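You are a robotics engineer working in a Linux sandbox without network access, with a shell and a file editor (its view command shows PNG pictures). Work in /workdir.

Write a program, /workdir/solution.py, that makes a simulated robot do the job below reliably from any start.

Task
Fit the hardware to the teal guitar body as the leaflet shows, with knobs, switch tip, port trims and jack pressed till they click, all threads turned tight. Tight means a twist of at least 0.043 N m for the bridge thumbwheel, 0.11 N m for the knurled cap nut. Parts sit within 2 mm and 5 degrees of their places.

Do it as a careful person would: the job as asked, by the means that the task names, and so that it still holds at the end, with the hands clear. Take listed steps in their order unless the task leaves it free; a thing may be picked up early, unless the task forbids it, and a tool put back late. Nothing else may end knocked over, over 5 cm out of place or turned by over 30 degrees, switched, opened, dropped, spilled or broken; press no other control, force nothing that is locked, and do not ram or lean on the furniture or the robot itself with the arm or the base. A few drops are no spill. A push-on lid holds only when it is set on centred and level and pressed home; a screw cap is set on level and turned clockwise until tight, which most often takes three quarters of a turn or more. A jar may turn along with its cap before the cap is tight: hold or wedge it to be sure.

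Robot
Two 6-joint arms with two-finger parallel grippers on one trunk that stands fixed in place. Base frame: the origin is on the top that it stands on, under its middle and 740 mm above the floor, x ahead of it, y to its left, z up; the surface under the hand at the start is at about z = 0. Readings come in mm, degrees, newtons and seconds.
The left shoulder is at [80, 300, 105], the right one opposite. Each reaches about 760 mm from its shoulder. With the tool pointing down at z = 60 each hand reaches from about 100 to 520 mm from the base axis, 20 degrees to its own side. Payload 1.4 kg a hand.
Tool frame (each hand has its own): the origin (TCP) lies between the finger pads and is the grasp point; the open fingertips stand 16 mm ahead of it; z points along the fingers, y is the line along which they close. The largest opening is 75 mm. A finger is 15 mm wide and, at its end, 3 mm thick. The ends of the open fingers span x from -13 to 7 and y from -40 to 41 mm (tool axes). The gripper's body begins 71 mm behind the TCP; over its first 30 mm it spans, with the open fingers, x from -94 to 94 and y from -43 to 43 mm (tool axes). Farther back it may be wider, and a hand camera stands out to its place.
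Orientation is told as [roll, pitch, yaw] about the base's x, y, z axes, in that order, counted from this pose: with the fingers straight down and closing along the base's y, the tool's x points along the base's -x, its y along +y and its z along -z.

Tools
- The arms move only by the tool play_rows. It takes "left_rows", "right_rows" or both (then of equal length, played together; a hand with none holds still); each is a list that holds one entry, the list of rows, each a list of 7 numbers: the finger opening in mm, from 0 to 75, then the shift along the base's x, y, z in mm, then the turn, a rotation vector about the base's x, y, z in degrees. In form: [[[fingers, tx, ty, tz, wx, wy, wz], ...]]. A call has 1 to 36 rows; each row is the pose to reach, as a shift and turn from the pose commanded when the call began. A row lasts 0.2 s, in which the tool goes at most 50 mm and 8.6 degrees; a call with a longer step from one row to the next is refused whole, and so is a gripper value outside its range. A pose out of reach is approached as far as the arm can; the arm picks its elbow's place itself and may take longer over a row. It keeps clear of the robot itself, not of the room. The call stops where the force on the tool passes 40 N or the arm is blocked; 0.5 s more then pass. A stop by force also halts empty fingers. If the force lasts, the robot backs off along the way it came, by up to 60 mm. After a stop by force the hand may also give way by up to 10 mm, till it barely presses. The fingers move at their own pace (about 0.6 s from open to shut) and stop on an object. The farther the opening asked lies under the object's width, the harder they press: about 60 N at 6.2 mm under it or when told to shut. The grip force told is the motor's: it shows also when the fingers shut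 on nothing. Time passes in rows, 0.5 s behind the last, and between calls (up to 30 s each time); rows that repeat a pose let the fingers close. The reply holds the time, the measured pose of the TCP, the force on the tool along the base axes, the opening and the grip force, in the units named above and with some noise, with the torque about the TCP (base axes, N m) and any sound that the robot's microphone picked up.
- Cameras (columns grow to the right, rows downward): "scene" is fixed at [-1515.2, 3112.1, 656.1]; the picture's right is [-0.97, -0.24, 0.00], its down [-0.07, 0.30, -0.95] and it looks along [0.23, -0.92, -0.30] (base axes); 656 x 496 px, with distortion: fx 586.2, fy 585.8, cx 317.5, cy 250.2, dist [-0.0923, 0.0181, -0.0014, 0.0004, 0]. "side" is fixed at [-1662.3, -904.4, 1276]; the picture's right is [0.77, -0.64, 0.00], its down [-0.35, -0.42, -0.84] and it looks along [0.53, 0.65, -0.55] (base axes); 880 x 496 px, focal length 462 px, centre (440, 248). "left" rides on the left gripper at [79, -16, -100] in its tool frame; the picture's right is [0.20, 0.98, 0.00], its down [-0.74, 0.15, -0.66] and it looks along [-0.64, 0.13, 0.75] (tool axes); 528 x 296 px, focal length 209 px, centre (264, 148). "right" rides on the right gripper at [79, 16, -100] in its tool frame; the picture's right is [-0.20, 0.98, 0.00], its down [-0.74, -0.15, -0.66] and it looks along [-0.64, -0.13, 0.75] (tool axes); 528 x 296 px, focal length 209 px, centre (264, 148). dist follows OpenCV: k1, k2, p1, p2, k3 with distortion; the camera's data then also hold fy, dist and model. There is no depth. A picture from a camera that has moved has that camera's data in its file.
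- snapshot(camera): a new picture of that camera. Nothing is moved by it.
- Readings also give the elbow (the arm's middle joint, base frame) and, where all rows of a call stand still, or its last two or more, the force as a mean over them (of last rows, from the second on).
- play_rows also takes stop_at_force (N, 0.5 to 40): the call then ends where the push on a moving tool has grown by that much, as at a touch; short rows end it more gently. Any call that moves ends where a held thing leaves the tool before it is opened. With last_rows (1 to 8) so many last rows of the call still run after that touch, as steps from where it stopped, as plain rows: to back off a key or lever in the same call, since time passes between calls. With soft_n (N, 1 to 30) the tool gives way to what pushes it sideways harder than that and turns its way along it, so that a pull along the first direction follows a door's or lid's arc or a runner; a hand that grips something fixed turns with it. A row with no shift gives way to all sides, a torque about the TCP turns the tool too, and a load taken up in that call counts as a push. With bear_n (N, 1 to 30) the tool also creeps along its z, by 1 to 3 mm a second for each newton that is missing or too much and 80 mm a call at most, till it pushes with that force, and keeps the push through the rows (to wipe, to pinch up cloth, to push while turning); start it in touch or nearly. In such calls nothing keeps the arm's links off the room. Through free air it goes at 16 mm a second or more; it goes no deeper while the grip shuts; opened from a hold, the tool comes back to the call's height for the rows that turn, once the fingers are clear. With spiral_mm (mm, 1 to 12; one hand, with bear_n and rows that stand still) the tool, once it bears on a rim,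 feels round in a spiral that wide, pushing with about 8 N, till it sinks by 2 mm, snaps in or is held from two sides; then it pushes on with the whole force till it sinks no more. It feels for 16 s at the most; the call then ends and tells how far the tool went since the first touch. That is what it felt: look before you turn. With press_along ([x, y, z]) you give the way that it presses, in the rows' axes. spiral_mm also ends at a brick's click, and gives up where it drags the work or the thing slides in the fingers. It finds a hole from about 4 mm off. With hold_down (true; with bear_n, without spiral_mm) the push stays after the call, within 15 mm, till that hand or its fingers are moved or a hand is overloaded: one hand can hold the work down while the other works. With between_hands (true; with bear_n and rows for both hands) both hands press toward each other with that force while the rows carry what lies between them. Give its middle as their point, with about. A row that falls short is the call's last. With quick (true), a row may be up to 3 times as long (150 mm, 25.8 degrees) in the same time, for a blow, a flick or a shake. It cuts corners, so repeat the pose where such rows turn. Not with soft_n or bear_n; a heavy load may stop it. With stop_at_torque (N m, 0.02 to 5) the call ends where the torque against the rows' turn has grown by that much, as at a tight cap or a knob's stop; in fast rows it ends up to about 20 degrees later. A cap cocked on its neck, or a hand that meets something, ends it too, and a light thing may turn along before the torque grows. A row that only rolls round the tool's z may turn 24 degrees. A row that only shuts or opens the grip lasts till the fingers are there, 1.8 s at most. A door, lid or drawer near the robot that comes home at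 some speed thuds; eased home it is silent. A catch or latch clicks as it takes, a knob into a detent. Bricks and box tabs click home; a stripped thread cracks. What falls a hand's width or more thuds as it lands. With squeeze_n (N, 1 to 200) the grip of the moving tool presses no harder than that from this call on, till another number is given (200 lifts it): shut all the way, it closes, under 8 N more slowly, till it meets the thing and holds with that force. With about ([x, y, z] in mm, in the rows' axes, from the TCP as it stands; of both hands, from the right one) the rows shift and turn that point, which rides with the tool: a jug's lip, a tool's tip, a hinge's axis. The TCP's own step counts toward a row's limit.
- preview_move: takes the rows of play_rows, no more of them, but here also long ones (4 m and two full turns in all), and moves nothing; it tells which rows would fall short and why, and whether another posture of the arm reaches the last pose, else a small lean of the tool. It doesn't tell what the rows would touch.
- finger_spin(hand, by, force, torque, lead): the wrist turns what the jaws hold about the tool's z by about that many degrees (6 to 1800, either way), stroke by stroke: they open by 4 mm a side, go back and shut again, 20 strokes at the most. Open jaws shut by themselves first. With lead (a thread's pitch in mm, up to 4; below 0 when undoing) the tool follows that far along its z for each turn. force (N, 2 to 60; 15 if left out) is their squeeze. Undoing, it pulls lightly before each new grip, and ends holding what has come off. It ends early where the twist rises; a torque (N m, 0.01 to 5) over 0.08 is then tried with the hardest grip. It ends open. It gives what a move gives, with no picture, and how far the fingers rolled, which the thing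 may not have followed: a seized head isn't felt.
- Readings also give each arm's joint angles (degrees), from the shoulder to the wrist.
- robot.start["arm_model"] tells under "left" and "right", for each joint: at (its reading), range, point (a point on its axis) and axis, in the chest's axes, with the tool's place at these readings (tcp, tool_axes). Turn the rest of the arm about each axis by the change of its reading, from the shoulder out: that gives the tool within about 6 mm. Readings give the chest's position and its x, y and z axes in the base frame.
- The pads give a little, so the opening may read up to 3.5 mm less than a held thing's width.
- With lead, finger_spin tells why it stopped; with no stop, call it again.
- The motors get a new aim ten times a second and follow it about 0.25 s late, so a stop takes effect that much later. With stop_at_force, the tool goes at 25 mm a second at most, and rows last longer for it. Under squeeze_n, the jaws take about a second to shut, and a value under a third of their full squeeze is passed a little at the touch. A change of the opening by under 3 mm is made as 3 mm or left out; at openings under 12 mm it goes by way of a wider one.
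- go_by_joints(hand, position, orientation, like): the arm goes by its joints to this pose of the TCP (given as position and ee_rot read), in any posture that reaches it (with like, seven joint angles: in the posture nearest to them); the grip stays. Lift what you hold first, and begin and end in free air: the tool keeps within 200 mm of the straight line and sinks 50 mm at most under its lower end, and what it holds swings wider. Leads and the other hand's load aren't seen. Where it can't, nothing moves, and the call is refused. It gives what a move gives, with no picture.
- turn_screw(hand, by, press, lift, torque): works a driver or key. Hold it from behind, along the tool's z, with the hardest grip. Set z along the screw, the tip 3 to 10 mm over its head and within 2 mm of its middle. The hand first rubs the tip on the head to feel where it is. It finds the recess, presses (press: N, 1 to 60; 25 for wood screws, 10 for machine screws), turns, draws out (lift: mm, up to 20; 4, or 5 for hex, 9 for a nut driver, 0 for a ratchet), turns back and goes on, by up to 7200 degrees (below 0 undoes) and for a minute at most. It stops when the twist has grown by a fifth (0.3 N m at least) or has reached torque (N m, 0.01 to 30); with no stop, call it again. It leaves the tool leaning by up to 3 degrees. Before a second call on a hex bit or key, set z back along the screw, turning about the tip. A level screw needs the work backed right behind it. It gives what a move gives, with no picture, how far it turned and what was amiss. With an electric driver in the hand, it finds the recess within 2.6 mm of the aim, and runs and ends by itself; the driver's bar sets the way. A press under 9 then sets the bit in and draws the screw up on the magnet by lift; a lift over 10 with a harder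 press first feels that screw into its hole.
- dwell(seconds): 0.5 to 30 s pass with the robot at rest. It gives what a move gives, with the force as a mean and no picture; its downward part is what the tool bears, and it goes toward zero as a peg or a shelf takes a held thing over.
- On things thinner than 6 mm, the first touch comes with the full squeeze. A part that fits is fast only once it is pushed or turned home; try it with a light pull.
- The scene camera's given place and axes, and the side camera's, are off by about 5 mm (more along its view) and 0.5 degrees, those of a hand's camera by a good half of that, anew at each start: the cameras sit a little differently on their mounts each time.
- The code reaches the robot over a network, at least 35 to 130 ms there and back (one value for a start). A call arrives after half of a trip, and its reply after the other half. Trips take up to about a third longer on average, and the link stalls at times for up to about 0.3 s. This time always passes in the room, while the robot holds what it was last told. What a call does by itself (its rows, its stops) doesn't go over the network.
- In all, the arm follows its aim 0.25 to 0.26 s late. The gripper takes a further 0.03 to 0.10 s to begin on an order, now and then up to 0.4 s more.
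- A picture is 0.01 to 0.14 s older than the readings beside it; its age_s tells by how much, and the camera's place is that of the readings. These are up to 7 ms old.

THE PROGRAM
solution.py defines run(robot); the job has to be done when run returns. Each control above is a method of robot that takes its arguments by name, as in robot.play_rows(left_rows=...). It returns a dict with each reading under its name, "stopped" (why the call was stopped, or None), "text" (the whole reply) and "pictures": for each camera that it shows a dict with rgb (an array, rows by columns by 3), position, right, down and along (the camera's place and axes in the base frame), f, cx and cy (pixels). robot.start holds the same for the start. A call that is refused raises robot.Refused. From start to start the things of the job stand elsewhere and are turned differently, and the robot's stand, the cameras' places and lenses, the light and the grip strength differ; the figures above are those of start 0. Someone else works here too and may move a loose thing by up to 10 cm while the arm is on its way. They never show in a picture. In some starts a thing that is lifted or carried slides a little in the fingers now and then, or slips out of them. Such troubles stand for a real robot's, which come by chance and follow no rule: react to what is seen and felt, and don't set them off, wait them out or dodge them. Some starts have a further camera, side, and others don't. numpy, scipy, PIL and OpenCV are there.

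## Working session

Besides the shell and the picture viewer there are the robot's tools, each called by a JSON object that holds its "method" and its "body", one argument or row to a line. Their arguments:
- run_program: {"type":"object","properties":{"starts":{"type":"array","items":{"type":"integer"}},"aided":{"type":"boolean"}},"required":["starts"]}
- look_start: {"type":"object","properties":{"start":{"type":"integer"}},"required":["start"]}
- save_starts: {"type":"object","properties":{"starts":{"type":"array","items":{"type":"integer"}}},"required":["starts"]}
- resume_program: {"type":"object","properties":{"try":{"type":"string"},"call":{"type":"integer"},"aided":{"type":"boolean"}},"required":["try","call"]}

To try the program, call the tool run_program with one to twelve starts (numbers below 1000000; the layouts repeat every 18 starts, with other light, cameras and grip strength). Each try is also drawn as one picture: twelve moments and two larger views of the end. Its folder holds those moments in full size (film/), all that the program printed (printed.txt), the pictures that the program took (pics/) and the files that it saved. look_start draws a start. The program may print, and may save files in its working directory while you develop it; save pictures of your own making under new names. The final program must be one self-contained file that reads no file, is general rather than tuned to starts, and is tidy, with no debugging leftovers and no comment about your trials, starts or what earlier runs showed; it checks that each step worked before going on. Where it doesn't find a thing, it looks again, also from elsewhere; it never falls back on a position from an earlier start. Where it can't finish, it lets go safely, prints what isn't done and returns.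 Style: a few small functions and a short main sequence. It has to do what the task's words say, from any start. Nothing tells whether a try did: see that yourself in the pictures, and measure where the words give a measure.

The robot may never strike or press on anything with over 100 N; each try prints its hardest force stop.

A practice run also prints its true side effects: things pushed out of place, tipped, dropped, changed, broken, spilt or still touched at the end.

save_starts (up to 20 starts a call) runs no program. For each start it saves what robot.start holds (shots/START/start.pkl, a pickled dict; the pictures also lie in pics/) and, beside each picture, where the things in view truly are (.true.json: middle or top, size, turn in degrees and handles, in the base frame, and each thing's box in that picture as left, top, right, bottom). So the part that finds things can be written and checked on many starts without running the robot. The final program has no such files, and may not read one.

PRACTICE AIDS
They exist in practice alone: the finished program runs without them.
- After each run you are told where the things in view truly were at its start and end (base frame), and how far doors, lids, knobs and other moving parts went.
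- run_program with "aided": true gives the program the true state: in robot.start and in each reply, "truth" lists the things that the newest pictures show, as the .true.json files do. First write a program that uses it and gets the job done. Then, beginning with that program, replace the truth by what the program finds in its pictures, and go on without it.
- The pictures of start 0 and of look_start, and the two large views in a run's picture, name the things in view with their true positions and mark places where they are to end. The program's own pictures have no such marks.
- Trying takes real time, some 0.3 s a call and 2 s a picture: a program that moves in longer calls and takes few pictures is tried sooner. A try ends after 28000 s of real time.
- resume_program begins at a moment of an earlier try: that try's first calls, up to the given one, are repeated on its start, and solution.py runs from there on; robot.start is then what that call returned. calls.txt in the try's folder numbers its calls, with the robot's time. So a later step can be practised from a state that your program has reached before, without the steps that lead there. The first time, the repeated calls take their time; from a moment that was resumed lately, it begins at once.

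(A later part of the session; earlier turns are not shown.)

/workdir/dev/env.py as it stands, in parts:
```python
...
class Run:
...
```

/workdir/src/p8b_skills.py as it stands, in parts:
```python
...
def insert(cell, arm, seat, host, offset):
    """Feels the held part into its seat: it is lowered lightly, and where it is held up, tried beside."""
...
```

```bash
cd /workdir && cat src/p8a*.py src/p8b*.py src/p9*.py; cat build.py dev/wrap.py dev/x1.py
```

```text
# ------------------------------------------------------------------------------------ planning

TILTS = (0, 7, 14, 21, 28, 34, 39, 43, 47, -10, -20, -28, -35, -41)
NO_WAY = 1e6


@dataclass(eq=False)
class Seat:
    """Where a part goes on its host. It meets the host at entry mm above that, and is let go at release."""
    kind: Kind
    host: 'Seat'
    offset: np.ndarray
    entry: float
    release: float = 0
    finish: str = None


def turned(T, turns):
    return np.array([T @ flat(yaw=yaw) for yaw in np.arange(turns) * 360 / turns])


def holds_of(rest):
    """The ways to hold a resting part: its poses in the tool's frame, its widths there, and their costs."""
    rows = [(inv(aimed(grip.point, grip.heading, tilt) @ flat(-np.clip(tilt / 4, -4, 4.5), 0, -FINGERTIP)) @ rest.pose,
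             grip.width, grip.cost) for grip in rest.grips for tilt in TILTS]
    return map(np.array, zip(*rows))


def costs_of(arm, terrain, parts, holds, gaps):
    """How hard it is for an arm to have a part at each of these poses in each of these holds."""
    tools = parts[:, None] @ inv(holds)
    lean = 180 - tilt_of(tools)
    costs = np.full(lean.shape, NO_WAY)
    for gap in set(gaps):
        index = np.nonzero((gaps == gap) & (lean < 62) & (abs(tools[..., 2, 1]) < 0.2))
        joints = arm.gauge.joints_for(tools[index])
        room = room_in(joints)
        index, joints, room = tuple(np.array(index)[:, room > 1]), joints[room > 1], room[room > 1]
        if len(joints):
            fingers, palm = arm.clearances(terrain, joints, gap, loaded=False)
            snug = arm.clearances(terrain, joints, gap + 6, loaded=False)[0] < -1.5
            costs[index] = (0.3 * lean[index] + 0.02 * lean[index] ** 2 + 60 * ramp(room, 18, 0) ** 2 + 30 * snug
                            + 40 * ramp(palm, 25, 0) + NO_WAY * ((fingers < -1.5) | (palm < 3)))
    return costs


def opened(width, by):
    return np.minimum(width + by, 75)


def free_spots(terrain, radius):
    """Places on the bench with room for a part of this radius and for the fingers."""
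    spots = raised_to(grid(np.arange(60, 500, 36), np.arange(-720, 721, 36)), 0)
    around = raised_to(grid(*[np.linspace(-1, 1, 7)] * 2), 0)
    around = around[norm(around) < 1.1] * (radius + 14)
    return spots[terrain.clearance(spots[:, None] + around, Terrain.WIDE) > -0.5]


@dataclass
class Plan:
    """A move of a part by an arm, from the pose source to the pose target."""
    cost: float
    arm: Arm
    thing: Thing
    source: np.ndarray
    load: Load
    target: np.ndarray
    direct: bool


def plan_move(cell, thing, goal):
    """The easiest move that takes a part to its goal, or else to a spot from where that is easier."""
    kind, rest = thing.kind, thing.rest
    holds, widths, extras = holds_of(rest)
    sources, goals = turned(thing.pose @ inv(rest.pose), rest.turns) @ rest.pose, turned(goal, kind.turns)
    terrains = {arm: cell.terrain(arm) for arm in cell.arms}
    picks = {arm: costs_of(arm, terrains[arm], sources, holds, opened(widths, 13)) + extras for arm in cell.arms}
    puts = {arm: costs_of(arm, terrains[arm], goals, holds, opened(widths, 9)) * 1.5 for arm in cell.arms}

    def best(arm, targets, costs, direct):
        total = costs + picks[arm].min(0)
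        target, hold = np.unravel_index(total.argmin(), total.shape)
        source = sources[picks[arm][:, hold].argmin()]
        return Plan(total.min(), arm, thing, inv(thing.pose) @ source, Load(kind, holds[hold], widths[hold]),
                    targets[target], direct)

    plans = [best(arm, goals, puts[arm], True) for arm in cell.arms]
    if min(plan.cost for plan in plans) > 110:
        spots = free_spots(terrains[cell.arms[0]], kind.radius)
        spots = spots[np.random.default_rng(0).permutation(len(spots))[:110]]
        stops = np.concatenate([turned(flat(*spot), ROUND) @ rest.pose for spot in spots])
        costs = {arm: costs_of(arm, terrains[arm], stops, holds, opened(widths, 13)) for arm in cell.arms}
        onward = np.min([(costs[arm] + extras + puts[arm].min(0)).min(1) for arm in cell.arms], 0)
        onward = np.tile(onward.reshape(len(spots), rest.turns, -1).min(1), rest.turns).reshape(-1, 1)
        plans += [best(arm, stops, costs[arm] + onward + 60, False) for arm in cell.arms]
    return min(plans, key=lambda plan: plan.cost)


# ------------------------------------------------------------------------------------ handling

SQUEEZE = 60
SEARCH = [(0, 0), (0, 0), *[(radius * np.cos(angle), radius * np.sin(angle))
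                            for radius, count in ((0.7, 5), (1.4, 8)) for angle in np.arange(count) * 4 * np.pi / (count + 0.3)]]


def see_load(arm, view):
    """Learns from a picture how the part sits in the fingers."""
    model = [(arm.load.kind.shape, arm.part)]
    frame = arm.tool @ flat(z=10)
    loose = fit(view, model, frame, (3, 0.4, 3, 0.7, 6, 0.7), (6, 4, 3, 2, 1.5))
    match = fit(view, model, frame, (1.5, 0.4, 0.15, 0.3, 0.3, 0.5), (3, 2, 1.5, 1.5))
    note('load', match.support, match.count, twist(inv(frame) @ match.move @ frame), 'loose', loose.support, twist(inv(frame) @ loose.move @ frame))  # dev
    match = loose if loose.support > match.support + 0.08 else match
    if match.support > 0.3:
        arm.load.hold = inv(arm.tool) @ match.move @ arm.part


def focus(cell, arm, place, frame):
    """Looks closely at a place; from then on the arm's poses count from what the picture shows there."""
    view = arm.view()
    own = cell.scene.without(view, place)
    if arm.load:
        see_load(arm, view)
        own = own.behind([(arm.load.kind.shape, arm.part)])
    spread = (3, 3, 2, 0.3, 0.3, 0.5) if place is cell.body.place else (3, 3, 0.4, 0.12, 0.12, 1)
    match = fit(own, model_of(cell.scene.group(place)), flat(*frame[:3, 3]), spread, (5, 3, 2, 1.5))
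    note('focus', match.support, match.count, step_to(frame, match.move @ frame))  # dev
    arm.correction = inv(match.move) @ arm.correction
    view.camera = own.camera = arm.camera
    dump(cell, arm, view)  # dev
    if match.support < 0.3:
        raise Trouble(f'the {cell.scene.group(place)[0].kind.name} is not where it was')
    return own


def locate(cell, view, thing):
    """Finds how a mounted part lies in the play of its seat; gives the share of its edges found."""
    above = [other for other in cell.scene.group(thing.place) if other.pose[2, 3] > thing.pose[2, 3] + 12]
    match = fit(view.behind(model_of(above)), model_of([thing]), thing.pose, (1, 1, 0.01, 0.01, 0.01, 1), (4, 3, 2, 1.5))
    loose = fit(view.behind(model_of(above)), model_of([thing]), thing.pose, (1, 1, 3, 3, 3, 1), (6, 4, 3, 2, 1.5))  # dev
    note('locate', thing.kind.name, match.support, match.count, step_to(thing.pose, match.move @ thing.pose), 'loose', loose.support, step_to(thing.pose, loose.move @ thing.pose))  # dev
    if match.support > 0.3:
        thing.offset = inv(thing.place.pose) @ match.move @ thing.pose
    return match.support


def lift(arm, height):
    joints = arm.above(arm.joints, height)
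    arm.check(arm.reach(arm.correction @ arm.gauge.frames(joints)[-1, 0]))


def pick(cell, plan):
    arm, thing, load = plan.arm, plan.thing, plan.load

    def grasp(height=0):
        tool = thing.pose @ plan.source @ inv(load.hold)
        return arm.gauge.frames(arm.above(arm.gauge.joints_for(tool), height))[-1, 0] if height else tool

    arm.opening, planned = opened(load.width, 13), thing.pose
    cell.travel(arm, arm.gauge.joints_for(grasp(55))[0])
    _, seen = cell.look(arm)
    if thing.place not in seen or norm(step_to(planned, thing.pose)[:3]) > 8:
        raise Trouble(f'the {thing.kind.name} is not where it was')
    top = carry(thing.pose, thing.kind.points)[:, 2].max() + 4 - carry(grasp(), finger_points(0))[:, 2].min()
    arm.check(arm.reach(grasp(top)))
    focus(cell, arm, thing.place, thing.pose)
    arm.settle(grasp(top), 1.5)
    arm.check(arm.reach(grasp(), 5))
    arm.settle(grasp(), 1, 2)
    note('at grasp', step_to(arm.tool, grasp()))  # dev
    hold = inv(arm.tool) @ thing.pose @ plan.source
    hold[1, 3] = load.hold[1, 3]
    arm.grip(0, squeeze_n=SQUEEZE)
    note('gripped', arm.gap, load.width, arm.force)  # dev
    arm.load = Load(load.kind, hold, load.width)
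    cell.scene.things.remove(thing)
    lift(arm, 45)
    if arm.gap < load.width - 4:
        arm.load = None
        raise Trouble(f'the {thing.kind.name} is not in the hand')


def release(arm):
    load, arm.load = arm.load, None
    arm.grip(opened(load.width, 9), squeeze_n=200)


def put_down(cell, plan):
    arm, rest = plan.arm, plan.thing.rest
    tool = plan.target @ inv(arm.load.hold)
    cell.travel(arm, arm.above(arm.gauge.joints_for(tool), 40))
    view, _ = cell.look(arm)
    see_load(arm, view)
    arm.check(arm.reach(flat(z=3) @ plan.target @ inv(arm.load.hold)))
    arm.rise(arm.push(8, 2.5) - 1)
    level = arm.part @ inv(rest.pose)
    note('put down', level[:3, 3], tilt_of(level), arm.force)  # dev
    release(arm)
    cell.scene.things += things_at(rest, flat(*level[:2, 3], 0, yaw_of(level)))
    lift(arm, 50)


def line_up(cell, arm, host, offset):
    """Brings the held part to a pose on its host, going by pictures."""
    for _ in range(3):
        focus(cell, arm, host.place, host.pose @ offset)
        miss = step_to(arm.part, host.pose @ offset)
        note('line', miss)  # dev
        if norm(miss * (1, 1, 0.25, 0.5, 0.5, 0.7)) < 0.5:
            break
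        arm.settle(host.pose @ offset @ inv(arm.load.hold), 0.5, 2)


def insert(cell, arm, seat, host, offset):
    """Feels the held part into its seat: it is lowered lightly, and where it is held up, tried beside."""
    def height():
        return arm.part[2, 3] - (host.pose @ offset)[2, 3]

    cell.travel(arm, arm.above(arm.gauge.joints_for(flat(z=seat.entry) @ host.pose @ offset @ inv(arm.load.hold)), 28))
    cell.look(arm)
    view = focus(cell, arm, host.place, host.pose @ offset)
    if host.kind is not BODY:
        locate(cell, view, host)
    arm.check(arm.reach(flat(z=seat.entry + 3) @ host.pose @ offset @ inv(arm.load.hold)))
    for shift in SEARCH:
        line_up(cell, arm, host, flat(*shift, seat.entry + 2) @ offset)
        lag = arm.push(height() - seat.release + 3, 3.5)
        note('TRY', seat.kind.name, shift, step_to(host.pose @ offset, arm.part), arm.force)  # dev
        focus(cell, arm, host.place, host.pose @ offset)  # dev
        note('seen', step_to(host.pose @ offset, arm.part))  # dev
        if height() < seat.entry - 2.2:
            return lag
        arm.rise(lag + 2)
    raise Trouble(f'the {seat.kind.name} did not go in')


def press(arm, floor):
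    """Presses down till something clicks, the force is high or the tool is at the floor; then eases off."""
    free, lag = arm.force[2], 0
    for _ in range(14):
        lag += 2 - arm.tool[2, 3]
        arm.rise(-2)
        lag += arm.tool[2, 3]
        note('press', arm.tool[2, 3] - floor, lag, arm.force, arm.heard)  # dev
        if arm.force[2] > 31 or arm.tool[2, 3] < floor - 4:
            break
    arm.rise(lag)


def tap(cell, arm, top):
    """Presses on a point with the closed fingers."""
    arm.opening = 0
    corner = np.clip((180 - tilt_of(arm.tool)) / 3, 0, 6) * np.sign(-arm.tool[2, 0])
    tool = pose(top - carry(arm.tool, (corner, 0, FINGERTIP))) @ arm.tool
    arm.check(arm.reach(flat(z=14) @ tool))
    focus(cell, arm, cell.body.place, flat(*top))
    arm.settle(flat(z=10) @ tool, 0.8, 2)
    arm.rise(arm.push(14, 3.5))
    press(arm, tool[2, 3])


def swing(arm, axis, start, end):
    """Turns the tool from one angle to another about an upright axis."""
    arm.follow(np.array([arm.joints, *arm.gauge.joints_for(inv(arm.correction) @ np.array(
        [flat(*axis, angle) @ inv(flat(*axis)) @ arm.home for angle in np.linspace(start, end, 40)]), arm.ways)]), False)


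def tighten(cell, arm, seat, goal):
    axis, angles = goal[:3, 3], np.arange(-240, 241, 4)
    arm.home = pose((*(goal - arm.part)[:2, 3], 0)) @ arm.tool
    joints = arm.gauge.joints_for(inv(arm.correction) @ np.array([flat(*axis, angle) @ inv(flat(*axis)) @ arm.home for angle in angles]))
    fingers, palm = arm.clearances(cell.terrain(arm), joints, arm.load.width + 9, loaded=False)
    blocked = angles[(room_in(joints) < 5) | (fingers < -1.5) | (palm < 5) | (abs(angles) == 240)]
    low, high = blocked[blocked < 0].max() + 4, blocked[blocked > 0].min() - 4
    note('RANGE', low, high)  # dev
    width, start, total = arm.load.width, 0, 0
    load, arm.load = arm.load, None
    for squeeze in STROKES:
        arm.grip(0, squeeze_n=squeeze)
        before = arm.moment[2]
        swing(arm, axis, start, low)
        total += start - low
        after = arm.play([np.zeros(6)] * 2)[arm.name + '_moment'][2], arm.moment[2], arm.gap, arm.heard, arm.force
        truth = [(t['centre'], t['yaw']) for t in arm.robot.snapshot(camera=arm.name).get('truth', []) if seat.kind.name in t['name'] and norm(np.subtract(t['centre'], axis)) < 35]  # dev
        note('STROKE', squeeze, total, before, *after, truth)  # dev
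        arm.grip(width + 8)
        note('opened', arm.moment[2])  # dev
        start = min(high, low + 200)
        swing(arm, axis, low, start)
        focus(cell, arm, cell.body.place, goal)
        arm.settle(flat(*axis, start) @ inv(flat(*axis)) @ arm.home, 0.8, 2)
    arm.load = load


STROKES = [8] * 10 + [5, 12, 16, 20, 25, 30, 40, 60]


def mount(cell, arm, seat, host, offset):
    """Adds a part that was let go to the body, where the picture shows it."""
    part = host.pose @ offset
    level = BODY_TOP - part[2, 3]
    thing = Thing(seat.kind, host.place, inv(host.place.pose) @ part, None,
                  sunk(seat.kind.shape, level) if level > 0 else seat.kind.shape)
    cell.scene.things.append(thing)
    locate(cell, focus(cell, arm, host.place, part), thing)
    return thing


def fit_part(cell, seat):
    host = cell.fitted.get(seat.host, cell.body)
    for _ in range(5):
        things = [thing for thing in cell.scene.find(seat.kind) if thing.rest]
        if not things:
            cell.unseen[:] = 1
            cell.sweep(cell.arms[1], 1, 5, lambda: any(thing.rest for thing in cell.scene.find(seat.kind)))
            continue
        goal = flat(z=seat.release) @ host.pose @ seat.offset
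        plan = min((plan_move(cell, thing, goal) for thing in things), key=lambda plan: plan.cost)
        arm = plan.arm
        note('PLAN', seat.kind.name, plan.arm.name, plan.cost, plan.direct, 180 - tilt_of(plan.target @ inv(plan.load.hold)))  # dev
        if plan.cost >= NO_WAY:
            raise Trouble(f'the {seat.kind.name} is out of reach')
        offset = flat(z=-seat.release) @ inv(host.pose) @ plan.target
        try:
            pick(cell, plan)
        except Trouble as trouble:
            note('TROUBLE', trouble)  # dev
            lift(arm, 40)
            cell.look(arm)
            continue
        if not plan.direct:
            put_down(cell, plan)
            continue
        lag = insert(cell, arm, seat, host, offset)
        if seat.finish == 'press' and not seat.release:
            arm.rise(lag - 1)
            press(arm, (host.pose @ offset @ inv(arm.load.hold))[2, 3])
        elif seat.finish == 'screw':
            arm.rise(lag - 2)
            checkpoint(cell, 'thread')  # dev
            tighten(cell, arm, seat, host.pose @ offset)
        else:
            arm.rise(lag - 1)
        release(arm)
        lift(arm, 32)
        if seat.finish == 'press' and seat.release:
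            tap(cell, arm, (host.pose @ offset)[:3, 3] + (0, 0, seat.kind.height))
            lift(arm, 32)
        cell.fitted[seat] = mount(cell, arm, seat, host, offset)
        return


PICKUP_SEATS = [Seat(kind, None, flat(*at, -10, 90), 10) for kind, at in zip((BLACK, SILVER), CAVITIES)]
PANEL_SEAT = Seat(PANEL, None, flat(*SLOT, -19), 19)
SEATS = [
    *PICKUP_SEATS, *[Seat(RING, seat, flat(z=10), 12.3) for seat in PICKUP_SEATS],
    Seat(TAILPIECE, None, flat(0, STUDS[0][1], 3.3, 90), 16.7),
    *[Seat(NUT, None, flat(*at, 13), 7, 0, 'screw') for at in STUDS],
    *[Seat(WHEEL, None, flat(*at, 2.2), 17.8, 0, 'screw') for at in POSTS],
    Seat(BRIDGE, None, flat(0, POSTS[0][1], 8.2, 90), 11.8),
    PANEL_SEAT,
    Seat(TIP, PANEL_SEAT, flat(*LEVER, 28), 9, 0, 'press'),
    *[Seat(KNOB, PANEL_SEAT, flat(*at, 23), 12, 0, 'press') for at in SHAFTS],
    Seat(JACK, None, flat(*JACK_HOLE, -21.2), 21.2, 6, 'press'),
    Seat(LARGE_TRIM, None, flat(*LARGE_PORT, -12), 12, 5, 'press'),
    *[Seat(SMALL_TRIM, None, flat(*at, -12), 12, 5, 'press') for at in SMALL_PORTS]]


def run(robot):
    cell = Cell(robot)
    cell.survey()
    checkpoint(cell)  # dev
"""build.py final | dev [extra.py] [run:call]"""
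import sys,glob,os
parts=sorted(glob.glob('/workdir/src/p*.py'))
src=''.join(open(f).read() for f in parts)
if sys.argv[1]=='final':
    src=''.join(l for l in src.splitlines(True) if not l.rstrip().endswith('# dev'))
else:
    res='RESUME_FILE, RESUME_CALL = None, 0\n'
    for a in sys.argv[2:]:
        if a.endswith('.py'): src+='\n\n'+open(a).read()
        else:
            r,c=a.split(':'); f=glob.glob(f'/workdir/runs/{r}*/ck{int(c):04d}.pkl')[0]
            import base64,zlib
            res='import base64, zlib\nRESUME_FILE, RESUME_CALL = zlib.decompress(base64.b85decode(%r)), %d\n'%(base64.b85encode(zlib.compress(open(f,'rb').read(),9)),int(c))
    src+='\n'+res+open('/workdir/dev/wrap.py').read()
compile(src,'solution.py','exec')
open('/workdir/solution.py','w').write(src); print(len(src.splitlines()),'lines',len(src),'bytes')


# ======== development wrapper
import pickle as _pk, time as _time, os as _os, traceback as _tb, zlib as _zl
_LOG, _TXT, _DUMPS, _T0 = [], [], [], _time.time()
_STATE = dict(base=0, resume=RESUME_FILE)


def _fmt(v):
    if isinstance(v, np.ndarray): return '[' + ' '.join(_fmt(x) for x in v) + ']'
    if isinstance(v, (float, np.floating)): return '%.2f' % v if abs(v) < 10 else '%.1f' % v
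    if isinstance(v, (tuple, list)): return '(' + ' '.join(_fmt(x) for x in v) + ')'
    return str(v)


def note(*a):
    _TXT.append('%d %s' % (_STATE['base'] + len(_LOG) - 1, ' '.join(map(_fmt, a))))


def dump(cell, arm, view, **more):
    things = [(t.kind.name, t.pose, t.rest is not None, None if t.shape is None else min(p.points[:, 2].min() for p in t.shape)) for t in cell.scene.things]
    _DUMPS.append(dict(call=_STATE['base'] + len(_LOG) - 1, arm=arm.name, camera=view.camera, tool=arm.tool, gap=arm.gap, things=things, joints=arm.joints,
                       load=arm.load and (arm.load.kind.name, arm.load.hold), **more))


class _Pick(_pk.Pickler):
    def persistent_id(self, o):
        if isinstance(o, _Robot) or o is _STATE.get('robot'): return ('robot',)
        if isinstance(o, Kind): return ('kind', o.name)
        if isinstance(o, Seat): return ('seat', SEATS.index(o))
        if isinstance(o, Rest): return ('rest', RESTS.index(o))
        if isinstance(o, type) and o.__name__ in _OWN: return ('class', o.__name__)
        if isinstance(o, dict) and o is _STATE.get('outlooks'): return ('outlooks',)


class _Unpick(_pk.Unpickler):
    def persistent_load(self, p):
        if p[0] == 'robot': return _STATE['robot']
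        if p[0] == 'kind': return next(k for k in globals().values() if isinstance(k, Kind) and k.name == p[1])
        if p[0] == 'seat': return SEATS[p[1]]
        if p[0] == 'rest': return RESTS[p[1]]
        if p[0] == 'class': return globals()[p[1]]


_OWN = [k for k, v in list(globals().items()) if isinstance(v, type) and v.__module__ == Trouble.__module__]


def checkpoint(cell, name=''):
    n = _STATE['base'] + len(_LOG) - 1
    _STATE['outlooks'] = cell.outlooks
    note('CHECKPOINT', name, 'real %.0f' % (_time.time() - _T0), 'cpu %.0f' % _time.process_time())
    with open('ck%04d.pkl' % n, 'wb') as f: _Pick(f).dump(cell)


def restore(path, robot):
    _STATE['robot'] = robot
    import io
    cell = _Unpick(io.BytesIO(path) if isinstance(path, bytes) else open(path, 'rb')).load()
    if robot is not None:
        robot.start = dict(robot.start, pictures={n: dict(rgb=np.zeros((296, 528, 3), np.uint8), f=209, cx=264, cy=148) for n in SHOULDERS})
        cell.outlooks = {a: outlooks(a) for a in cell.arms}
    return cell


class _Robot:
    def __init__(self, robot):
        self._robot, self.start, self.Refused = robot, robot.start, robot.Refused
        self._keep('start', {}, robot.start)

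    def _keep(self, name, k, r):
        r = dict(r); r['pictures'] = {c: {a: b for a, b in p.items() if a != 'rgb'} for c, p in r.get('pictures', {}).items()}
        _LOG.append((name, k, r))
        extra = [l for l in r.get('text', '').split('\n') if name != 'start' and name != 'snapshot' and not l.startswith(('time', 'left_', 'right_', 'chest', 'head pan')) and 'joints allow' not in l]
        if extra: note('TEXT', name, ' | '.join(extra)[:400])

    def __getattr__(self, name):
        def call(**k):
            r = getattr(self._robot, name)(**k)
            self._keep(name, k, r)
            return r
        return call


_run = run


def run(robot):
    import builtins
    def _print(*a):
        note('PRINT', *a); builtins.print(*a)
    globals()['print'] = _print
    try:
        robot = _STATE['robot'] = _Robot(robot)
        if _STATE['resume']:
            _STATE['base'] = RESUME_CALL
            resumed(restore(_STATE['resume'], robot))
        else:
            (globals().get('trial') or _run)(robot)
    except BaseException:
        builtins.print(_tb.format_exc()[-700:]); note(_tb.format_exc())
    finally:
        note('END real %.0f cpu %.0f' % (_time.time() - _T0, _time.process_time()))
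        _pk.dump((_STATE['base'], _LOG, _DUMPS), open('log.pkl', 'wb'))
        open('log.txt', 'w').write('\n'.join(_TXT) + '\n')
def trial(robot):
    cell = Cell(robot)
    cell.survey()
    checkpoint(cell, 'survey')
    resumed(cell)


def resumed(cell):
    global STROKES
    for k, seat in enumerate(SEATS):
        if seat in cell.fitted: continue
        STROKES = [8] * 10 + [5, 12, 16, 20, 25, 30, 40, 60] if k in (5, 7) else [8] * 9
        try:
            fit_part(cell, seat)
        except Trouble as t:
            print(t)
            for arm in cell.arms:
                if arm.load:
                    lift(arm, 40); arm.follow(arm.path_to(cell.terrain(arm), np.array([100 * arm.side, 0, 90, 70, 0, 0]))); release(arm)
        checkpoint(cell, seat.kind.name)
```

```bash
cd /workdir && ls runs | tail -20; ls dev; ls runs/015_start9 | head -40; cat dev/env.py dev/t10.py dev/t12.py dev/t13.py
```

```text
006_start9
007_start2
007_start20
008_start2
009_start13
009_start2
009_start7
010_start0
010_start4
010_start9
011_start0
012_start0
013_start0
013_start3
013_start9
014_start3
015_start2
015_start3
015_start4
015_start9
ba0.py
ba1.py
ba2.py
ba3.py
crops.py
e1.py
e2.py
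e3.py
e4.py
e5.py
env.py
kin0.py
lab.py
layouts.py
lg.py
p1_geo.py
p2_vision.py
p3_shapes.py
p4_gauge.py
sfit.py
shapefit.py
t1.py
t10.py
t11.py
t12.py
t13.py
t2.py
t3.py
t4.py
t5.py
t6.py
t7.py
t8.py
t9.py
t_ba.py
t_ba2.py
t_body.py
t_cal.py
t_cal2.py
t_fing.py
t_fing2.py
t_fingers.py
t_parts0.py
t_parts1.py
t_parts2.py
t_parts3.py
t_parts4.py
t_parts5.py
util.py
v.py
wrap.py
x1.py
x2.py
x3.py
z.py
calls.txt
ck0076.pkl
ck0104.pkl
ck0136.pkl
ck0166.pkl
ck0197.pkl
ck0231.pkl
ck0258.pkl
ck0417.pkl
ck0442.pkl
ck0449.pkl
ck0478.pkl
ck0636.pkl
ck0659.pkl
ck0675.pkl
ck0708.pkl
ck0742.pkl
ck0788.pkl
ck0850.pkl
ck0886.pkl
ck0923.pkl
ck0958.pkl
ck1037.pkl
ck1095.pkl
ck1137.pkl
ck1195.pkl
film
film.png
log.pkl
log.txt
pics
printed.txt
solution.py
"""offline environment: execs the sources with the dev wrapper"""
import sys,glob,pickle,os,time
sys.path.insert(0,'/workdir/dev')
for _f in sorted(glob.glob('/workdir/src/p*.py')): exec(compile(open(_f).read(),_f,'exec'))
RESUME_FILE,RESUME_CALL=None,0
exec(compile(open('/workdir/dev/wrap.py').read(),'/workdir/dev/wrap.py','exec'))
from util import mont
import builtins
np.set_printoptions(precision=2,suppress=True,linewidth=220)
KINDS={k.name:k for k in list(globals().values()) if isinstance(k,Kind)}
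TXT=_TXT
def rundir(run): return sorted(glob.glob(f'/workdir/runs/{run}*' if '_' not in run else f'/workdir/runs/{run}'))[0]
class Run:
    def __init__(s,run):
        s.dir=rundir(run); s.base,s.log,s.dumps=pickle.load(open(s.dir+'/log.pkl','rb'))
    def reply(s,call): return s.log[call-s.base][2]
    def picture(s,call,cam=None):
        r=s.reply(call); cam=cam or list(r['pictures'])[0]; p=dict(r['pictures'][cam])
        if not hasattr(s,'files'):
            fs=sorted(glob.glob(f'{s.dir}/pics/*_left.png')+glob.glob(f'{s.dir}/pics/*_right.png'),key=lambda f:int(os.path.basename(f).split('_')[0]))
            s.files=dict(zip([i+s.base for i,l in enumerate(s.log) if l[0]=='snapshot'][::-1],fs[::-1]))
        f=[s.files.get(call,f'{s.dir}/pics/000_{cam}.png')]
        p['rgb']=np.ascontiguousarray(cv2.imread(f[0])[:,:,::-1]); return p
    def dump(s,call): return [d for d in s.dumps if d['call']==call][-1]
    def view(s,d):
        v=View(s.picture(d['call']),d['camera']).behind([(hand_shape(d['gap']),d['tool'])],2); v.balance(np.array([4.75,0,0])); return v
    def model(s,d):
        m=[(KINDS[n].shape if lv is None else sunk(KINDS[n].shape,lv),T) for n,T,_,lv in sorted(d['things'],key=lambda t:t[0]=='guitar body' or -t[1][2,3]-KINDS[t[0]].height)]
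        return ([(KINDS[d['load'][0]].shape,d['tool']@d['load'][1])] if d['load'] else [])+m
    def cell(s,call=None):
        f=sorted(glob.glob(s.dir+'/ck*.pkl'))[-1] if call is None else f'{s.dir}/ck{call:04d}.pkl'
        return restore(f,None)
class Fake:
    """ideal kinematic robot; pictures from a given run's start"""
    class Refused(Exception): pass
    def __init__(s,start): s.start=start; s.r=dict(start)
    def play_rows(s,**k):
        for h in SHOULDERS:
            if h+'_rows' in k:
                T0=read_pose(s.r,h); last=T0; assert len(k[h+'_rows'][0])<=36
                for row in k[h+'_rows'][0]:
                    T=stepped(T0,np.array(row[1:])); d=step_to(last,T); last=T
                    assert norm(d[:3])<50 and norm(d[3:])<8.6,d
                s.r=dict(s.r); s.r[h+'_position']=T[:3,3]; s.r[h+'_ee_rot']=Rotation.from_matrix((T@inv(DOWN))[:3,:3]).as_euler('xyz',degrees=True); s.r[h+'_finger_gap']=row[0]
        s.r['stopped']=None; return s.r
    def snapshot(s,camera): return s.start
class Replay:
    class Refused(Exception): pass
    def __init__(s,R,at=None):
        s.R=R; s.i=R.base if at is None else at
        s.start=dict(R.reply(s.i)); s.start['pictures']={c:R.picture(s.i,c) for c in s.start['pictures'] if c in SHOULDERS}
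        _STATE['base']=s.i; _LOG[:]=[None]
    def __getattr__(s,name):
        def call(**k):
            s.i+=1; _LOG.append(None)
            if s.i-s.R.base>=len(s.R.log): raise EOFError
            n,kk,r=s.R.log[s.i-s.R.base]; assert n==name,(s.i,n,name)
            r=dict(r); r['pictures']={c:s.R.picture(s.i,c) for c in r['pictures']}; return r
        return call
def overlay(view,model,centre=None,half=40,size=300,scale=1,gamma=1):
    im=(255*(np.clip(view.rgb,0,255)/255)**gamma).astype(np.uint8)
    if centre is None: x0,y0,x1,y1=0,0,im.shape[1],im.shape[0]
    else:
        c=view.project(np.array(centre,float)); hp=max(int(half*view.f/max(view.depth(centre),30)),6); scale=size/(2*hp)
        x0,y0=int(c[0])-hp,int(c[1])-hp;x1,y1=x0+2*hp,y0+2*hp
    M=np.array([[scale,0,-(x0-0.5)*scale-0.5],[0,scale,-(y0-0.5)*scale-0.5]])
    out=cv2.warpAffine(im,M,(int(round((x1-x0)*scale)),int(round((y1-y0)*scale))),flags=cv2.INTER_CUBIC)
    if model:
        P,px,N,t=view.edges(model,spacing=max(5/scale,0.8))
        for (u,v),tt in zip(px,t): cv2.circle(out,(int((u-x0)*scale*8-4),int((v-y0)*scale*8-4)),5,[(255,0,255),(255,0,0),(0,255,0),(0,128,255),(255,255,0),(0,255,255)][tt],-1,cv2.LINE_AA,3)
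    return out
SHORT={'open black pickup':'black pickup','covered silver pickup':'silver pickup','pickup ring':'pickup ring','gold bridge':'bridge','silver tailpiece':'tailpiece','control panel':'control panel','black knob':'knob','bridge thumbwheel':'thumbwheel','knurled cap nut':'cap nut','amber switch tip':'switch tip','jack socket':'jack','large port trim':'large port trim','small port trim':'small port trim','teal guitar body':'guitar body','peg board':'peg board'}
def truth_of(R,upto=10**9):
    out=[]
    for i,(n,k,r) in enumerate(R.log[:upto]):
        for t in r.get('truth') or []:
            if t['name'] in SHORT and 'centre' in t and not any(u['k']==SHORT[t['name']] and norm(np.subtract(u['centre'],t['centre']))<6 for u in out): out.append(dict(t,k=SHORT[t['name']]))
    return out
def reprocess(R,upto=10**9,each=None):
    rp=Replay(R); cell=Cell(rp); TXT.clear()
    for i,(n,k,r) in enumerate(R.log[:upto]):
        if n=='play_rows':
            for a in cell.arms:
                if a.name+'_rows' in k:
                    T0=a.reading
                    for row in k[a.name+'_rows'][0][:-2]: a.went_by(solve_joints(inv(a.gauge.shoulder)@stepped(T0,np.array(row[1:]))))
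                    a.take(r)
        if n=='snapshot':
            a=[a for a in cell.arms if a.name==k['camera']][0]; rp.i=i-1; _LOG[:]=[None]*i
            v,seen=cell.look(a)
            if each: each(i,cell,a,v)
    return cell
def compare(cell,truth):
    P=[];Q=[];out=[]
    def mid(t): return carry(t.pose,(8,-10.5,0) if t.kind is BODY else (0,0,t.kind.height/2))[:2]
    for t in cell.scene.things:
        c=[u for u in truth if u['k']==t.kind.name and norm(mid(t)-u['centre'][:2])<45]
        if c: u=min(c,key=lambda u:norm(mid(t)-u['centre'][:2])); P.append(mid(t));Q.append(u['centre'][:2]);out.append(u)
        else: print('   FALSE',t.kind.name,mid(t))
    print('   missing',[(u['k'],u['centre'][:2]) for u in truth if not any(u is o for o in out)])
    P,Q=np.array(P),np.array(Q); A=cv2.estimateAffinePartial2D(P,Q,method=cv2.LMEDS)[0]; s=np.hypot(A[0,0],A[0,1]); e=norm(P@A[:,:2].T+A[:,2]-Q)
    print('   found',len(P),'of',len(truth),'shift',(Q-P).mean(0),'scale %.4f yaw %.2f'%(s,np.degrees(np.arctan2(A[1,0],A[0,0]))),'err med %.1f max %.1f'%(np.median(e),e.max()),out[e.argmax()]['k'])
__all__=[k for k in globals() if not k.startswith("__")]
import sys; sys.path.insert(0,'/workdir/dev')
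from env import *
BY=[-99,-99,1,-299,201,201,301,301,-299,101,-299,-299,-299,-299,101,201,-299,101]
for run in sys.argv[1:]:
    R=Run(run); print(run)
    lines=open(R.dir+'/log.txt').read().split('\n'); last=None; body=dict(centre=[358,BY[int(run.split('start')[1])%18]],yaw=-90)
    tb={}
    for i,(n,k,r) in enumerate(R.log):
        for t in r.get('truth') or []:
            if t['name']=='teal guitar body': body=t
        tb[i]=body
    for l in lines:
        w=l.split()
        if len(w)>1 and w[1]=='seen':
            c=int(w[0]); d=R.dump(c); name=d['load'][0]; K=KINDS[name]
            if name==last: continue
            last=name
            B=[t[1] for t in d['things'] if t[0]=='guitar body'][0]; P=d['tool']@d['load'][1]
            tr=[t for t in R.reply(c)['truth'] if SHORT.get(t['name'])==name]
            b=tb[c]; TB=flat(*b['centre'][:2],38,b['yaw']+90)@flat(-6,10.7)
            if not tr: continue
            h={'black pickup':23,'silver pickup':23}.get(name,K.height)
            mine=carry(inv(B)@P,(0,0,h/2)); t=min(tr,key=lambda t:norm(carry(inv(TB),t['centre'])-mine)); e=mine-carry(inv(TB),t['centre'])
            ray=mine-carry(inv(B),d['camera'][:3,3]); ray/=norm(ray)
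            v=R.view(d); fr=d['tool']@flat(z=10); m=fit(v,[(K.shape,P)],fr,(4,0.6,4,0.5,1,0.7),(4,3,2,1.5,1.5)); dl=(carry(inv(B)@m.move@P,(0,0,h/2))-mine)@ray
            print('  %4d %-16s'%(c,name),d['arm'][0],'err',e.round(1),'along %.1f cross %.1f'%(e@ray,norm(e-ray*(e@ray))),'fit says %.1f'%-dl,'tilt',t['tilt'])
import sys; sys.path.insert(0,'/workdir/dev')
from env import *
exec(open('/workdir/dev/shapefit.py').read().replace('from lab import *',''))
RUNS=[Run(r) for r in ('015_start2','015_start3','015_start4','015_start9','013_start3')]
def table_items(name,dist=260,most=7):
    items=[]
    for R in RUNS:
        groups=[]
        for d in R.dumps[::-1]:
            if d['call']<25 or d['call']>(200 if R.dir.endswith('013_start3') else 9999): continue
            for n,T,rest,_ in d['things']:
                if n==name and rest and norm(T[:3,3]-d['camera'][:3,3])<dist:
                    g=[g for g in groups if norm(g['P'][:3,3]-T[:3,3])<6]
                    if not g: g=[dict(P=T,T=T,sd=np.array([2,2,0.01,0.01,0.01,2]),n=0)]; groups+=g
                    g=g[0]
                    if g['n']>=most: continue
                    v=R.view(d)
                    if d['load']: v=v.behind(R.model(d)[:1],4)
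                    if len(v.edges([(KINDS[name].shape,T)])[0])<20: continue
                    m=fit(v,[(KINDS[name].shape,T)],T,(3,3,.01,.01,.01,1))
                    if m.support<0.3: continue
                    v.camera=g['T']@inv(m.move@T)@v.camera if abs(yaw_of(inv(g['T'])@T))<5 else v.camera
                    g['n']+=1; items.append(dict(view=v,group=g))
    return items
def show(items,shape,half,n=8,size=200,z=5):
    its=items[::max(1,len(items)//n)][:n]
    return np.hstack([overlay(it['view'],[(shape,it['group']['T'])],carry(it['group']['T'],(0,0,z)),half,size,gamma=0.8) for it in its]+[np.zeros((size,size,3),np.uint8)]*(n-len(its)))
def go(name,make,params,half,**k):
    items=table_items(name,**k); print(name,len(items)); p,shape=shapefit(make,params,items,cam_sd=(0.6,0.1)); return show(items,shape,half,5,320,KINDS[name].height/2)
exec(open('/workdir/dev/t12.py').read())
ims=[]
def P2(p,tone): return [drum(x,y,p.pr,[p.ph],tone) for x,y in grid([-p.px,p.px],np.arange(-2.5,3)*p.pp)]
ims.append(go('black pickup',lambda p:[block(0,0,p.a,p.b,p.c,[p.z0,p.h],DARK),*P2(p,LIGHT)],dict(a=(18.8,1),b=(34.8,1),c=(6,2),z0=(1.5,1),h=(22,1),pr=(2.5,1),ph=(22.3,1),px=(9.5,1),pp=(10.1,.5)),50))
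ims.append(go('silver pickup',lambda p:[block(0,0,p.a,p.b,p.c,[p.h],LIGHT),*P2(p,ANY)],dict(a=(18.8,1),b=(34.8,1),c=(4,2),h=(22,1),pr=(2.5,1),ph=(22.3,1),px=(9.5,1),pp=(10.1,.5)),50))
ims.append(go('pickup ring',lambda p:[block(0,0,p.a,p.b,p.c,[0,p.h],LIGHT),block(0,0,p.d,p.e,p.f,[p.h],DARK)],dict(a=(23,1),b=(45.5,1),c=(3,2),h=(8,1),d=(19.6,1),e=(35.6,1),f=(2,1)),55))
ims.append(go('tailpiece',lambda p:[block(0,0,p.a,p.b,p.a,[p.h],COOL),block(0,0,p.c,p.d,1.5,[p.h,p.h2],None),*[drum(0,y,p.r,[p.h],DARK) for y in (p.y,-p.y)]],dict(a=(9,1),b=(51,1),h=(8,1),c=(7.8,.01),d=(30.5,.01),h2=(11,.01),r=(3.3,1),y=(42,1)),60))
ims.append(go('bridge',lambda p:[block(0,0,p.a,p.b,p.a,[0,p.h],GOLD),block(0,0,3,29,1,[8,12],None),*[drum(0,y,p.r,[p.h],DARK) for y in (p.y,-p.y)]],dict(a=(6.5,1),b=(43.5,1),h=(8,1),r=(2.4,1),y=(37,1)),52))
cv2.imwrite('/workdir/tmp/v.png',np.vstack(ims)[:,:,::-1])
```

View /workdir/start0/pics/000_left.png

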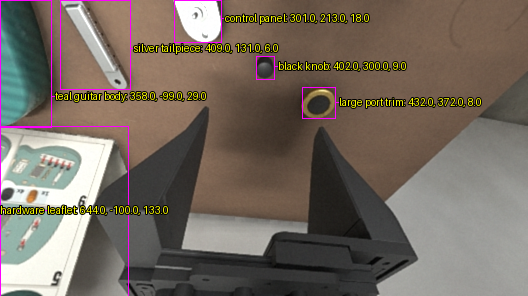

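View /workdir/runs/015_start9/film.png

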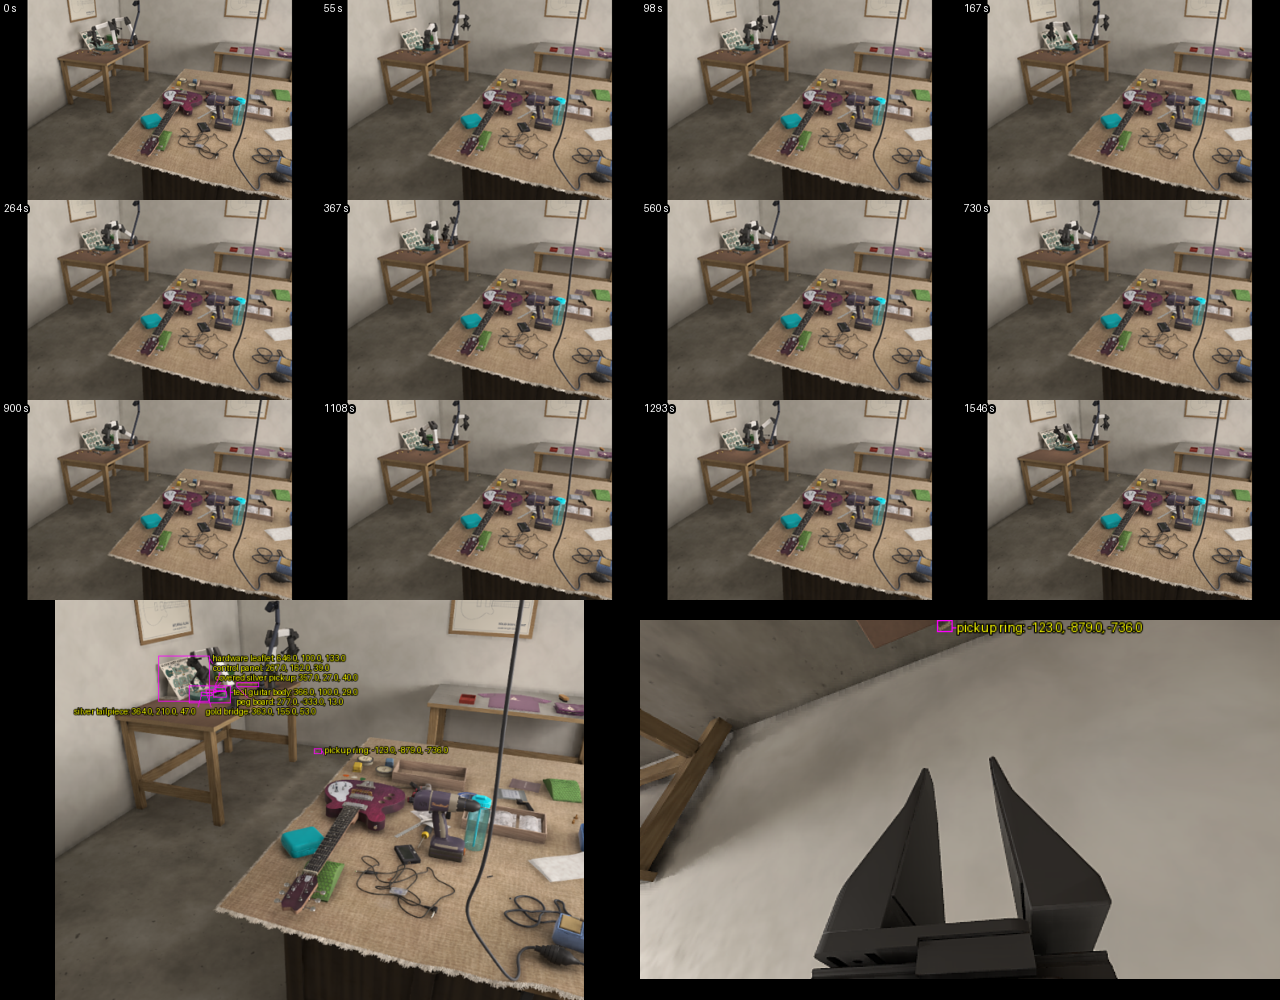

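```bash
cd /workdir && cat dev/shapefit.py dev/z.py dev/v.py dev/lg.py; python3 - <<'E'
import sys; sys.path.insert(0,'/workdir/dev')
from env import *
R=Run('015_start9')
for n,k,r in R.log[700:720]:
    if r.get('truth'):
        for t in r['truth'][:6]: print(t)
        break
print(R.log[701][2]['text'])
E
```

```text
from lab import *
def shapefit(make,params,items,rounds=(3,2,2,1.5,1.5,1.5),cam_sd=(0.5,0.1),free=None,show=True,bias_sd=0.1):
    """params: name->(value, sd). items: list of dict(view, group) ; group: dict(T, sd(6))"""
    names=list(params); p0=np.array([params[k][0] for k in names],float); sd=np.array([params[k][1] for k in names],float); p=p0.copy()
    groups=[]; 
    for it in items:
        if not any(it['group'] is g for g in groups): groups.append(it['group']); it['group']['x']=np.zeros(6); it['group']['T0']=it['group']['T']
        it.setdefault('cam0',it['view'].camera); it.setdefault('c',np.zeros(6))
    n=len(p); N=n+6*len(groups)+1; bias=0
    for reach in rounds:
        mk=lambda v:make(type('P',(),dict(zip(names,v))))
        shape=mk(p); D=[[(b.points-a.points)/0.01 for a,b in zip(shape,mk(p+0.01*e))] for e in np.eye(n)]
        D=[np.array([d[k] for d in D]) for k in range(len(shape))]
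        coded=[Piece(s.points,None if s.tone is None else 100+k,s.solid) for k,s in enumerate(shape)]
        obs=[]
        for it in items:
            v=it['view'];g=it['group'];T=g['T']
            P,px,Nn,code=v.edges([(coded,T)],1.2)
            if len(P)<4: obs.append(None); continue
            k=code-100; tones=np.array([shape[j].tone for j in k])
            off,clear=v.nearest_edges(px,Nn,tones,reach)
            loc=carry(inv(v.camera),P); pull=(np.c_[Nn,-(Nn*loc[:,:2]).sum(1)/loc[:,2]]*v.f/loc[:,2:])@v.camera[:3,:3].T
            J=np.zeros((len(P),N)); Pl=carry(inv(T),P); pl=pull@T[:3,:3]
            for j in set(k):
                m=k==j; near=norm(Pl[m][:,None]-shape[j].points[None]).argmin(1)
                J[m,:n]=np.einsum('pnk,nk->np',D[j][:,near],pl[m])
            gi=n+6*[g is h for h in groups].index(True)
            J[:,gi:gi+6]=np.c_[pl,np.radians(np.cross(Pl,pl))]; J[:,-1]=1
            Jc=-np.c_[pull,np.radians(np.cross(P-v.camera[:3,3],pull))]
            obs.append((J,Jc,off-bias,clear,k))
        pri=np.r_[sd,np.concatenate([g['sd'] for g in groups]),bias_sd]**-2.0; x=np.r_[p-p0,np.concatenate([g['x'] for g in groups]),bias]
        pc=np.repeat(cam_sd,3)**-2.0; d=np.zeros(N); dc=[np.zeros(6) for _ in items]
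        for width in (reach/2,reach/3,reach/4,reach/4):
            H=np.diag(pri);b=-pri*x;st=[]
            for it,o,c in zip(items,obs,dc):
                if o is None: st.append(None); continue
                J,Jc,off,clear,k=o; w=6*clear/(1+((off-J@d-Jc@c)/width)**2)**2
                A=np.linalg.inv(Jc.T@(Jc*w[:,None])+np.diag(pc));B=Jc.T@(J*w[:,None]);gc=Jc.T@(w*off)-pc*it['c']
                H=H+J.T@(J*w[:,None])-B.T@A@B; b=b+J.T@(w*off)-B.T@A@gc; st.append((A,B,gc))
            d=np.linalg.solve(H,b); dc=[np.zeros(6) if s is None else s[0]@(s[2]-s[1]@d) for s in st]
        p+=d[:n];bias+=d[-1]
        for j,g in enumerate(groups): g['x']+=d[n+6*j:n+6*j+6]; g['T']=g['T0']@pose(g['x'][:3],g['x'][3:])
        for it,c in zip(items,dc): it['c']=it['c']+c; it['view'].camera=stepped(it['cam0'],it['c'])
    if show:
        cov=np.sqrt(np.diag(np.linalg.inv(H)))
        print(' '.join(f'{k}={v:.2f}'+(f'(±{c:.1f})' if c>0.15 else '') for k,v,c in zip(names,p,cov)),'bias %.2f'%bias)
        R=np.concatenate([o[2]-o[0]@d-o[1]@c for o,c in zip(obs,dc) if o]);C=np.concatenate([o[3] for o in obs if o]);K=np.concatenate([o[4] for o in obs if o])
        print(' support/mad per piece:',' '.join(f'{j}:{np.mean(C[K==j]*(abs(R[K==j])<0.8)):.2f}/{np.median(abs(R[K==j])):.2f}' for j in sorted(set(K))))
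    return dict(zip(names,p)),mk(p)
"""z.py size item... ; item = RUN:call:kind(load|name prefix):half[:dx,dy,dz][:o]"""
import sys; sys.path.insert(0,'/workdir/dev')
from env import *
size=int(sys.argv[1]); ims=[]; Rs={}
for it in sys.argv[2:]:
    w=it.split(':'); R=Rs.setdefault(w[0],None) or Run(w[0]); Rs[w[0]]=R
    d=min(R.dumps,key=lambda d:abs(d['call']-int(w[1]))); v=R.view(d); v.rgb=R.picture(d['call'])['rgb'].astype(np.float32)
    name,T=(d['load'][0],d['tool']@d['load'][1]) if w[2]=='load' else min([(t[0],t[1]) for t in d['things'] if t[0].startswith(w[2])],key=lambda t:norm(t[1][:3,3]-d['tool'][:3,3]))
    off=np.array(eval(w[4]),float) if len(w)>4 and w[4] else (0,0,KINDS[name].height/2)
    ims.append(overlay(v,R.model(d) if len(w)>5 else None,carry(T,off),float(w[3]),size,gamma=0.8))
cols=1600//size; ims+=[ims[0]*0]*(-len(ims)%min(cols,len(ims)))
cv2.imwrite('/workdir/tmp/v.png',np.vstack([np.hstack(ims[k:k+cols]) for k in range(0,len(ims),cols)])[:,:,::-1])
"""v.py RUN calls [half] [size] [gamma] -> tmp/v.png ; crops round the load or the last mounted thing; prints the truth near"""
import sys; sys.path.insert(0,'/workdir/dev')
from env import *
R=Run(sys.argv[1]); half=float(sys.argv[3]) if len(sys.argv)>3 else 55; size=int(sys.argv[4]) if len(sys.argv)>4 else 400; both=len(sys.argv)>5
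ims=[]
for c in map(int,sys.argv[2].split(',')):
    d=R.dump(c); v=R.view(d); m=R.model(d)
    name,T=(d['load'][0],d['tool']@d['load'][1]) if d['load'] else [(t[0],t[1]) for t in d['things']][-1]
    ctr=carry(T,(0,0,KINDS[name].height/2))
    if half==0: ims+=[overlay(v,m,scale=size/528)]
    else: ims+=[overlay(v,None,ctr,half,size)]*both+[overlay(v,m,ctr,half,size)]
    tr=[(t['centre'],t['yaw'],t['tilt']) for t in R.reply(c).get('truth',[]) if SHORT.get(t['name'])==name and norm(np.subtract(t['centre'],ctr))<30]
    print(c,name,ctr,tr)
cols=max(1,1600//ims[0].shape[1]); ims+=[ims[0]*0]*(-len(ims)%min(cols,len(ims)))
cv2.imwrite('/workdir/tmp/v.png',np.vstack([np.hstack(ims[k:k+cols]) for k in range(0,len(ims),cols)])[:,:,::-1])
import sys,glob,re
d=sorted(glob.glob(f'/workdir/runs/{sys.argv[1]}'))[0]; a=int(sys.argv[2]) if len(sys.argv)>2 else -1; b=int(sys.argv[3]) if len(sys.argv)>3 else 10**9
skip=sys.argv[4].split(',') if len(sys.argv)>4 else ['cand','sight','fingers','look','unmatched']
for l in open(d+'/log.txt'):
    l=re.sub(r'(\| )?head pan, tilt: \[.*?\]( \|)?|; the commanded pose.*','',l); w=l.split()
    if w[1:]==['TEXT','play_rows']: continue
    if w and w[0].isdigit():
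        if not a<=int(w[0])<=b or (len(w)>1 and w[1] in skip): continue
    print(l.rstrip()[:260])
{'name': 'open black pickup', 'centre': [352.0, 112.0, 40.0], 'size': [38.0, 70.0, 23.0], 'yaw': 90.0, 'tilt': 0, 'foot_top_z': [28.0, 51.0]}
{'name': 'covered silver pickup', 'centre': [352.0, 28.0, 40.0], 'size': [38.0, 70.0, 23.0], 'yaw': 90.0, 'tilt': 0, 'foot_top_z': [28.0, 51.0]}
{'name': 'pickup ring', 'centre': [352.0, 112.0, 42.0], 'size': [46.0, 91.0, 8.0], 'yaw': -91.0, 'tilt': 0, 'foot_top_z': [38.0, 46.0]}
{'name': 'pickup ring', 'centre': [-123.0, -879.0, -736.0], 'size': [46.0, 91.0, 8.0], 'yaw': 6.0, 'tilt': 0, 'foot_top_z': [-740.0, -732.0]}
{'name': 'gold bridge', 'centre': [353.0, 157.0, 57.0], 'size': [13.0, 87.0, 12.0], 'yaw': -91.0, 'tilt': 1, 'foot_top_z': [51.0, 63.0]}
{'name': 'silver tailpiece', 'centre': [353.0, 211.0, 47.0], 'size': [18.0, 102.0, 12.0], 'yaw': 90.0, 'tilt': 0, 'foot_top_z': [41.0, 53.0]}
time: 969.9
left_position: [354.7, 154.4, 66.7]
left_ee_rot: [-0.1, -0.9, -0.3]
left_ft_force: [-0.4, 0.0, 0.7]
left_moment: [0.02, 0.04, 0.03]
left_finger_gap: 11.9
left_grasp_force: 58.5
left_joint angles: [23.4, 21.4, 0.0, 92.2, 65.5, 90.3, 23.1]
left_elbow: [167.0, 254.1, 350.9]
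right_position: [5.6, -603.1, 189.9]
right_ee_rot: [0.2, -20.0, -100.1]
right_ft_force: [-0.2, -0.2, 0.5]
right_moment: [0.02, -0.02, 0.05]
right_finger_gap: 25.9
right_grasp_force: 0.0
right_joint angles: [-100.3, 0.5, 0.0, 89.1, 70.4, 89.8, -0.2]
right_elbow: [56.1, -322.0, 369.0]
left joints allow a turn about the tool's z of: [150.0, -90.0]
chest position: [0.0, -0.1, 105.1]
chest axes: [[1.0, 0.0, 0.0], [0.0, 1.0, 0.0], [0.0, 0.0, 1.0]]
```

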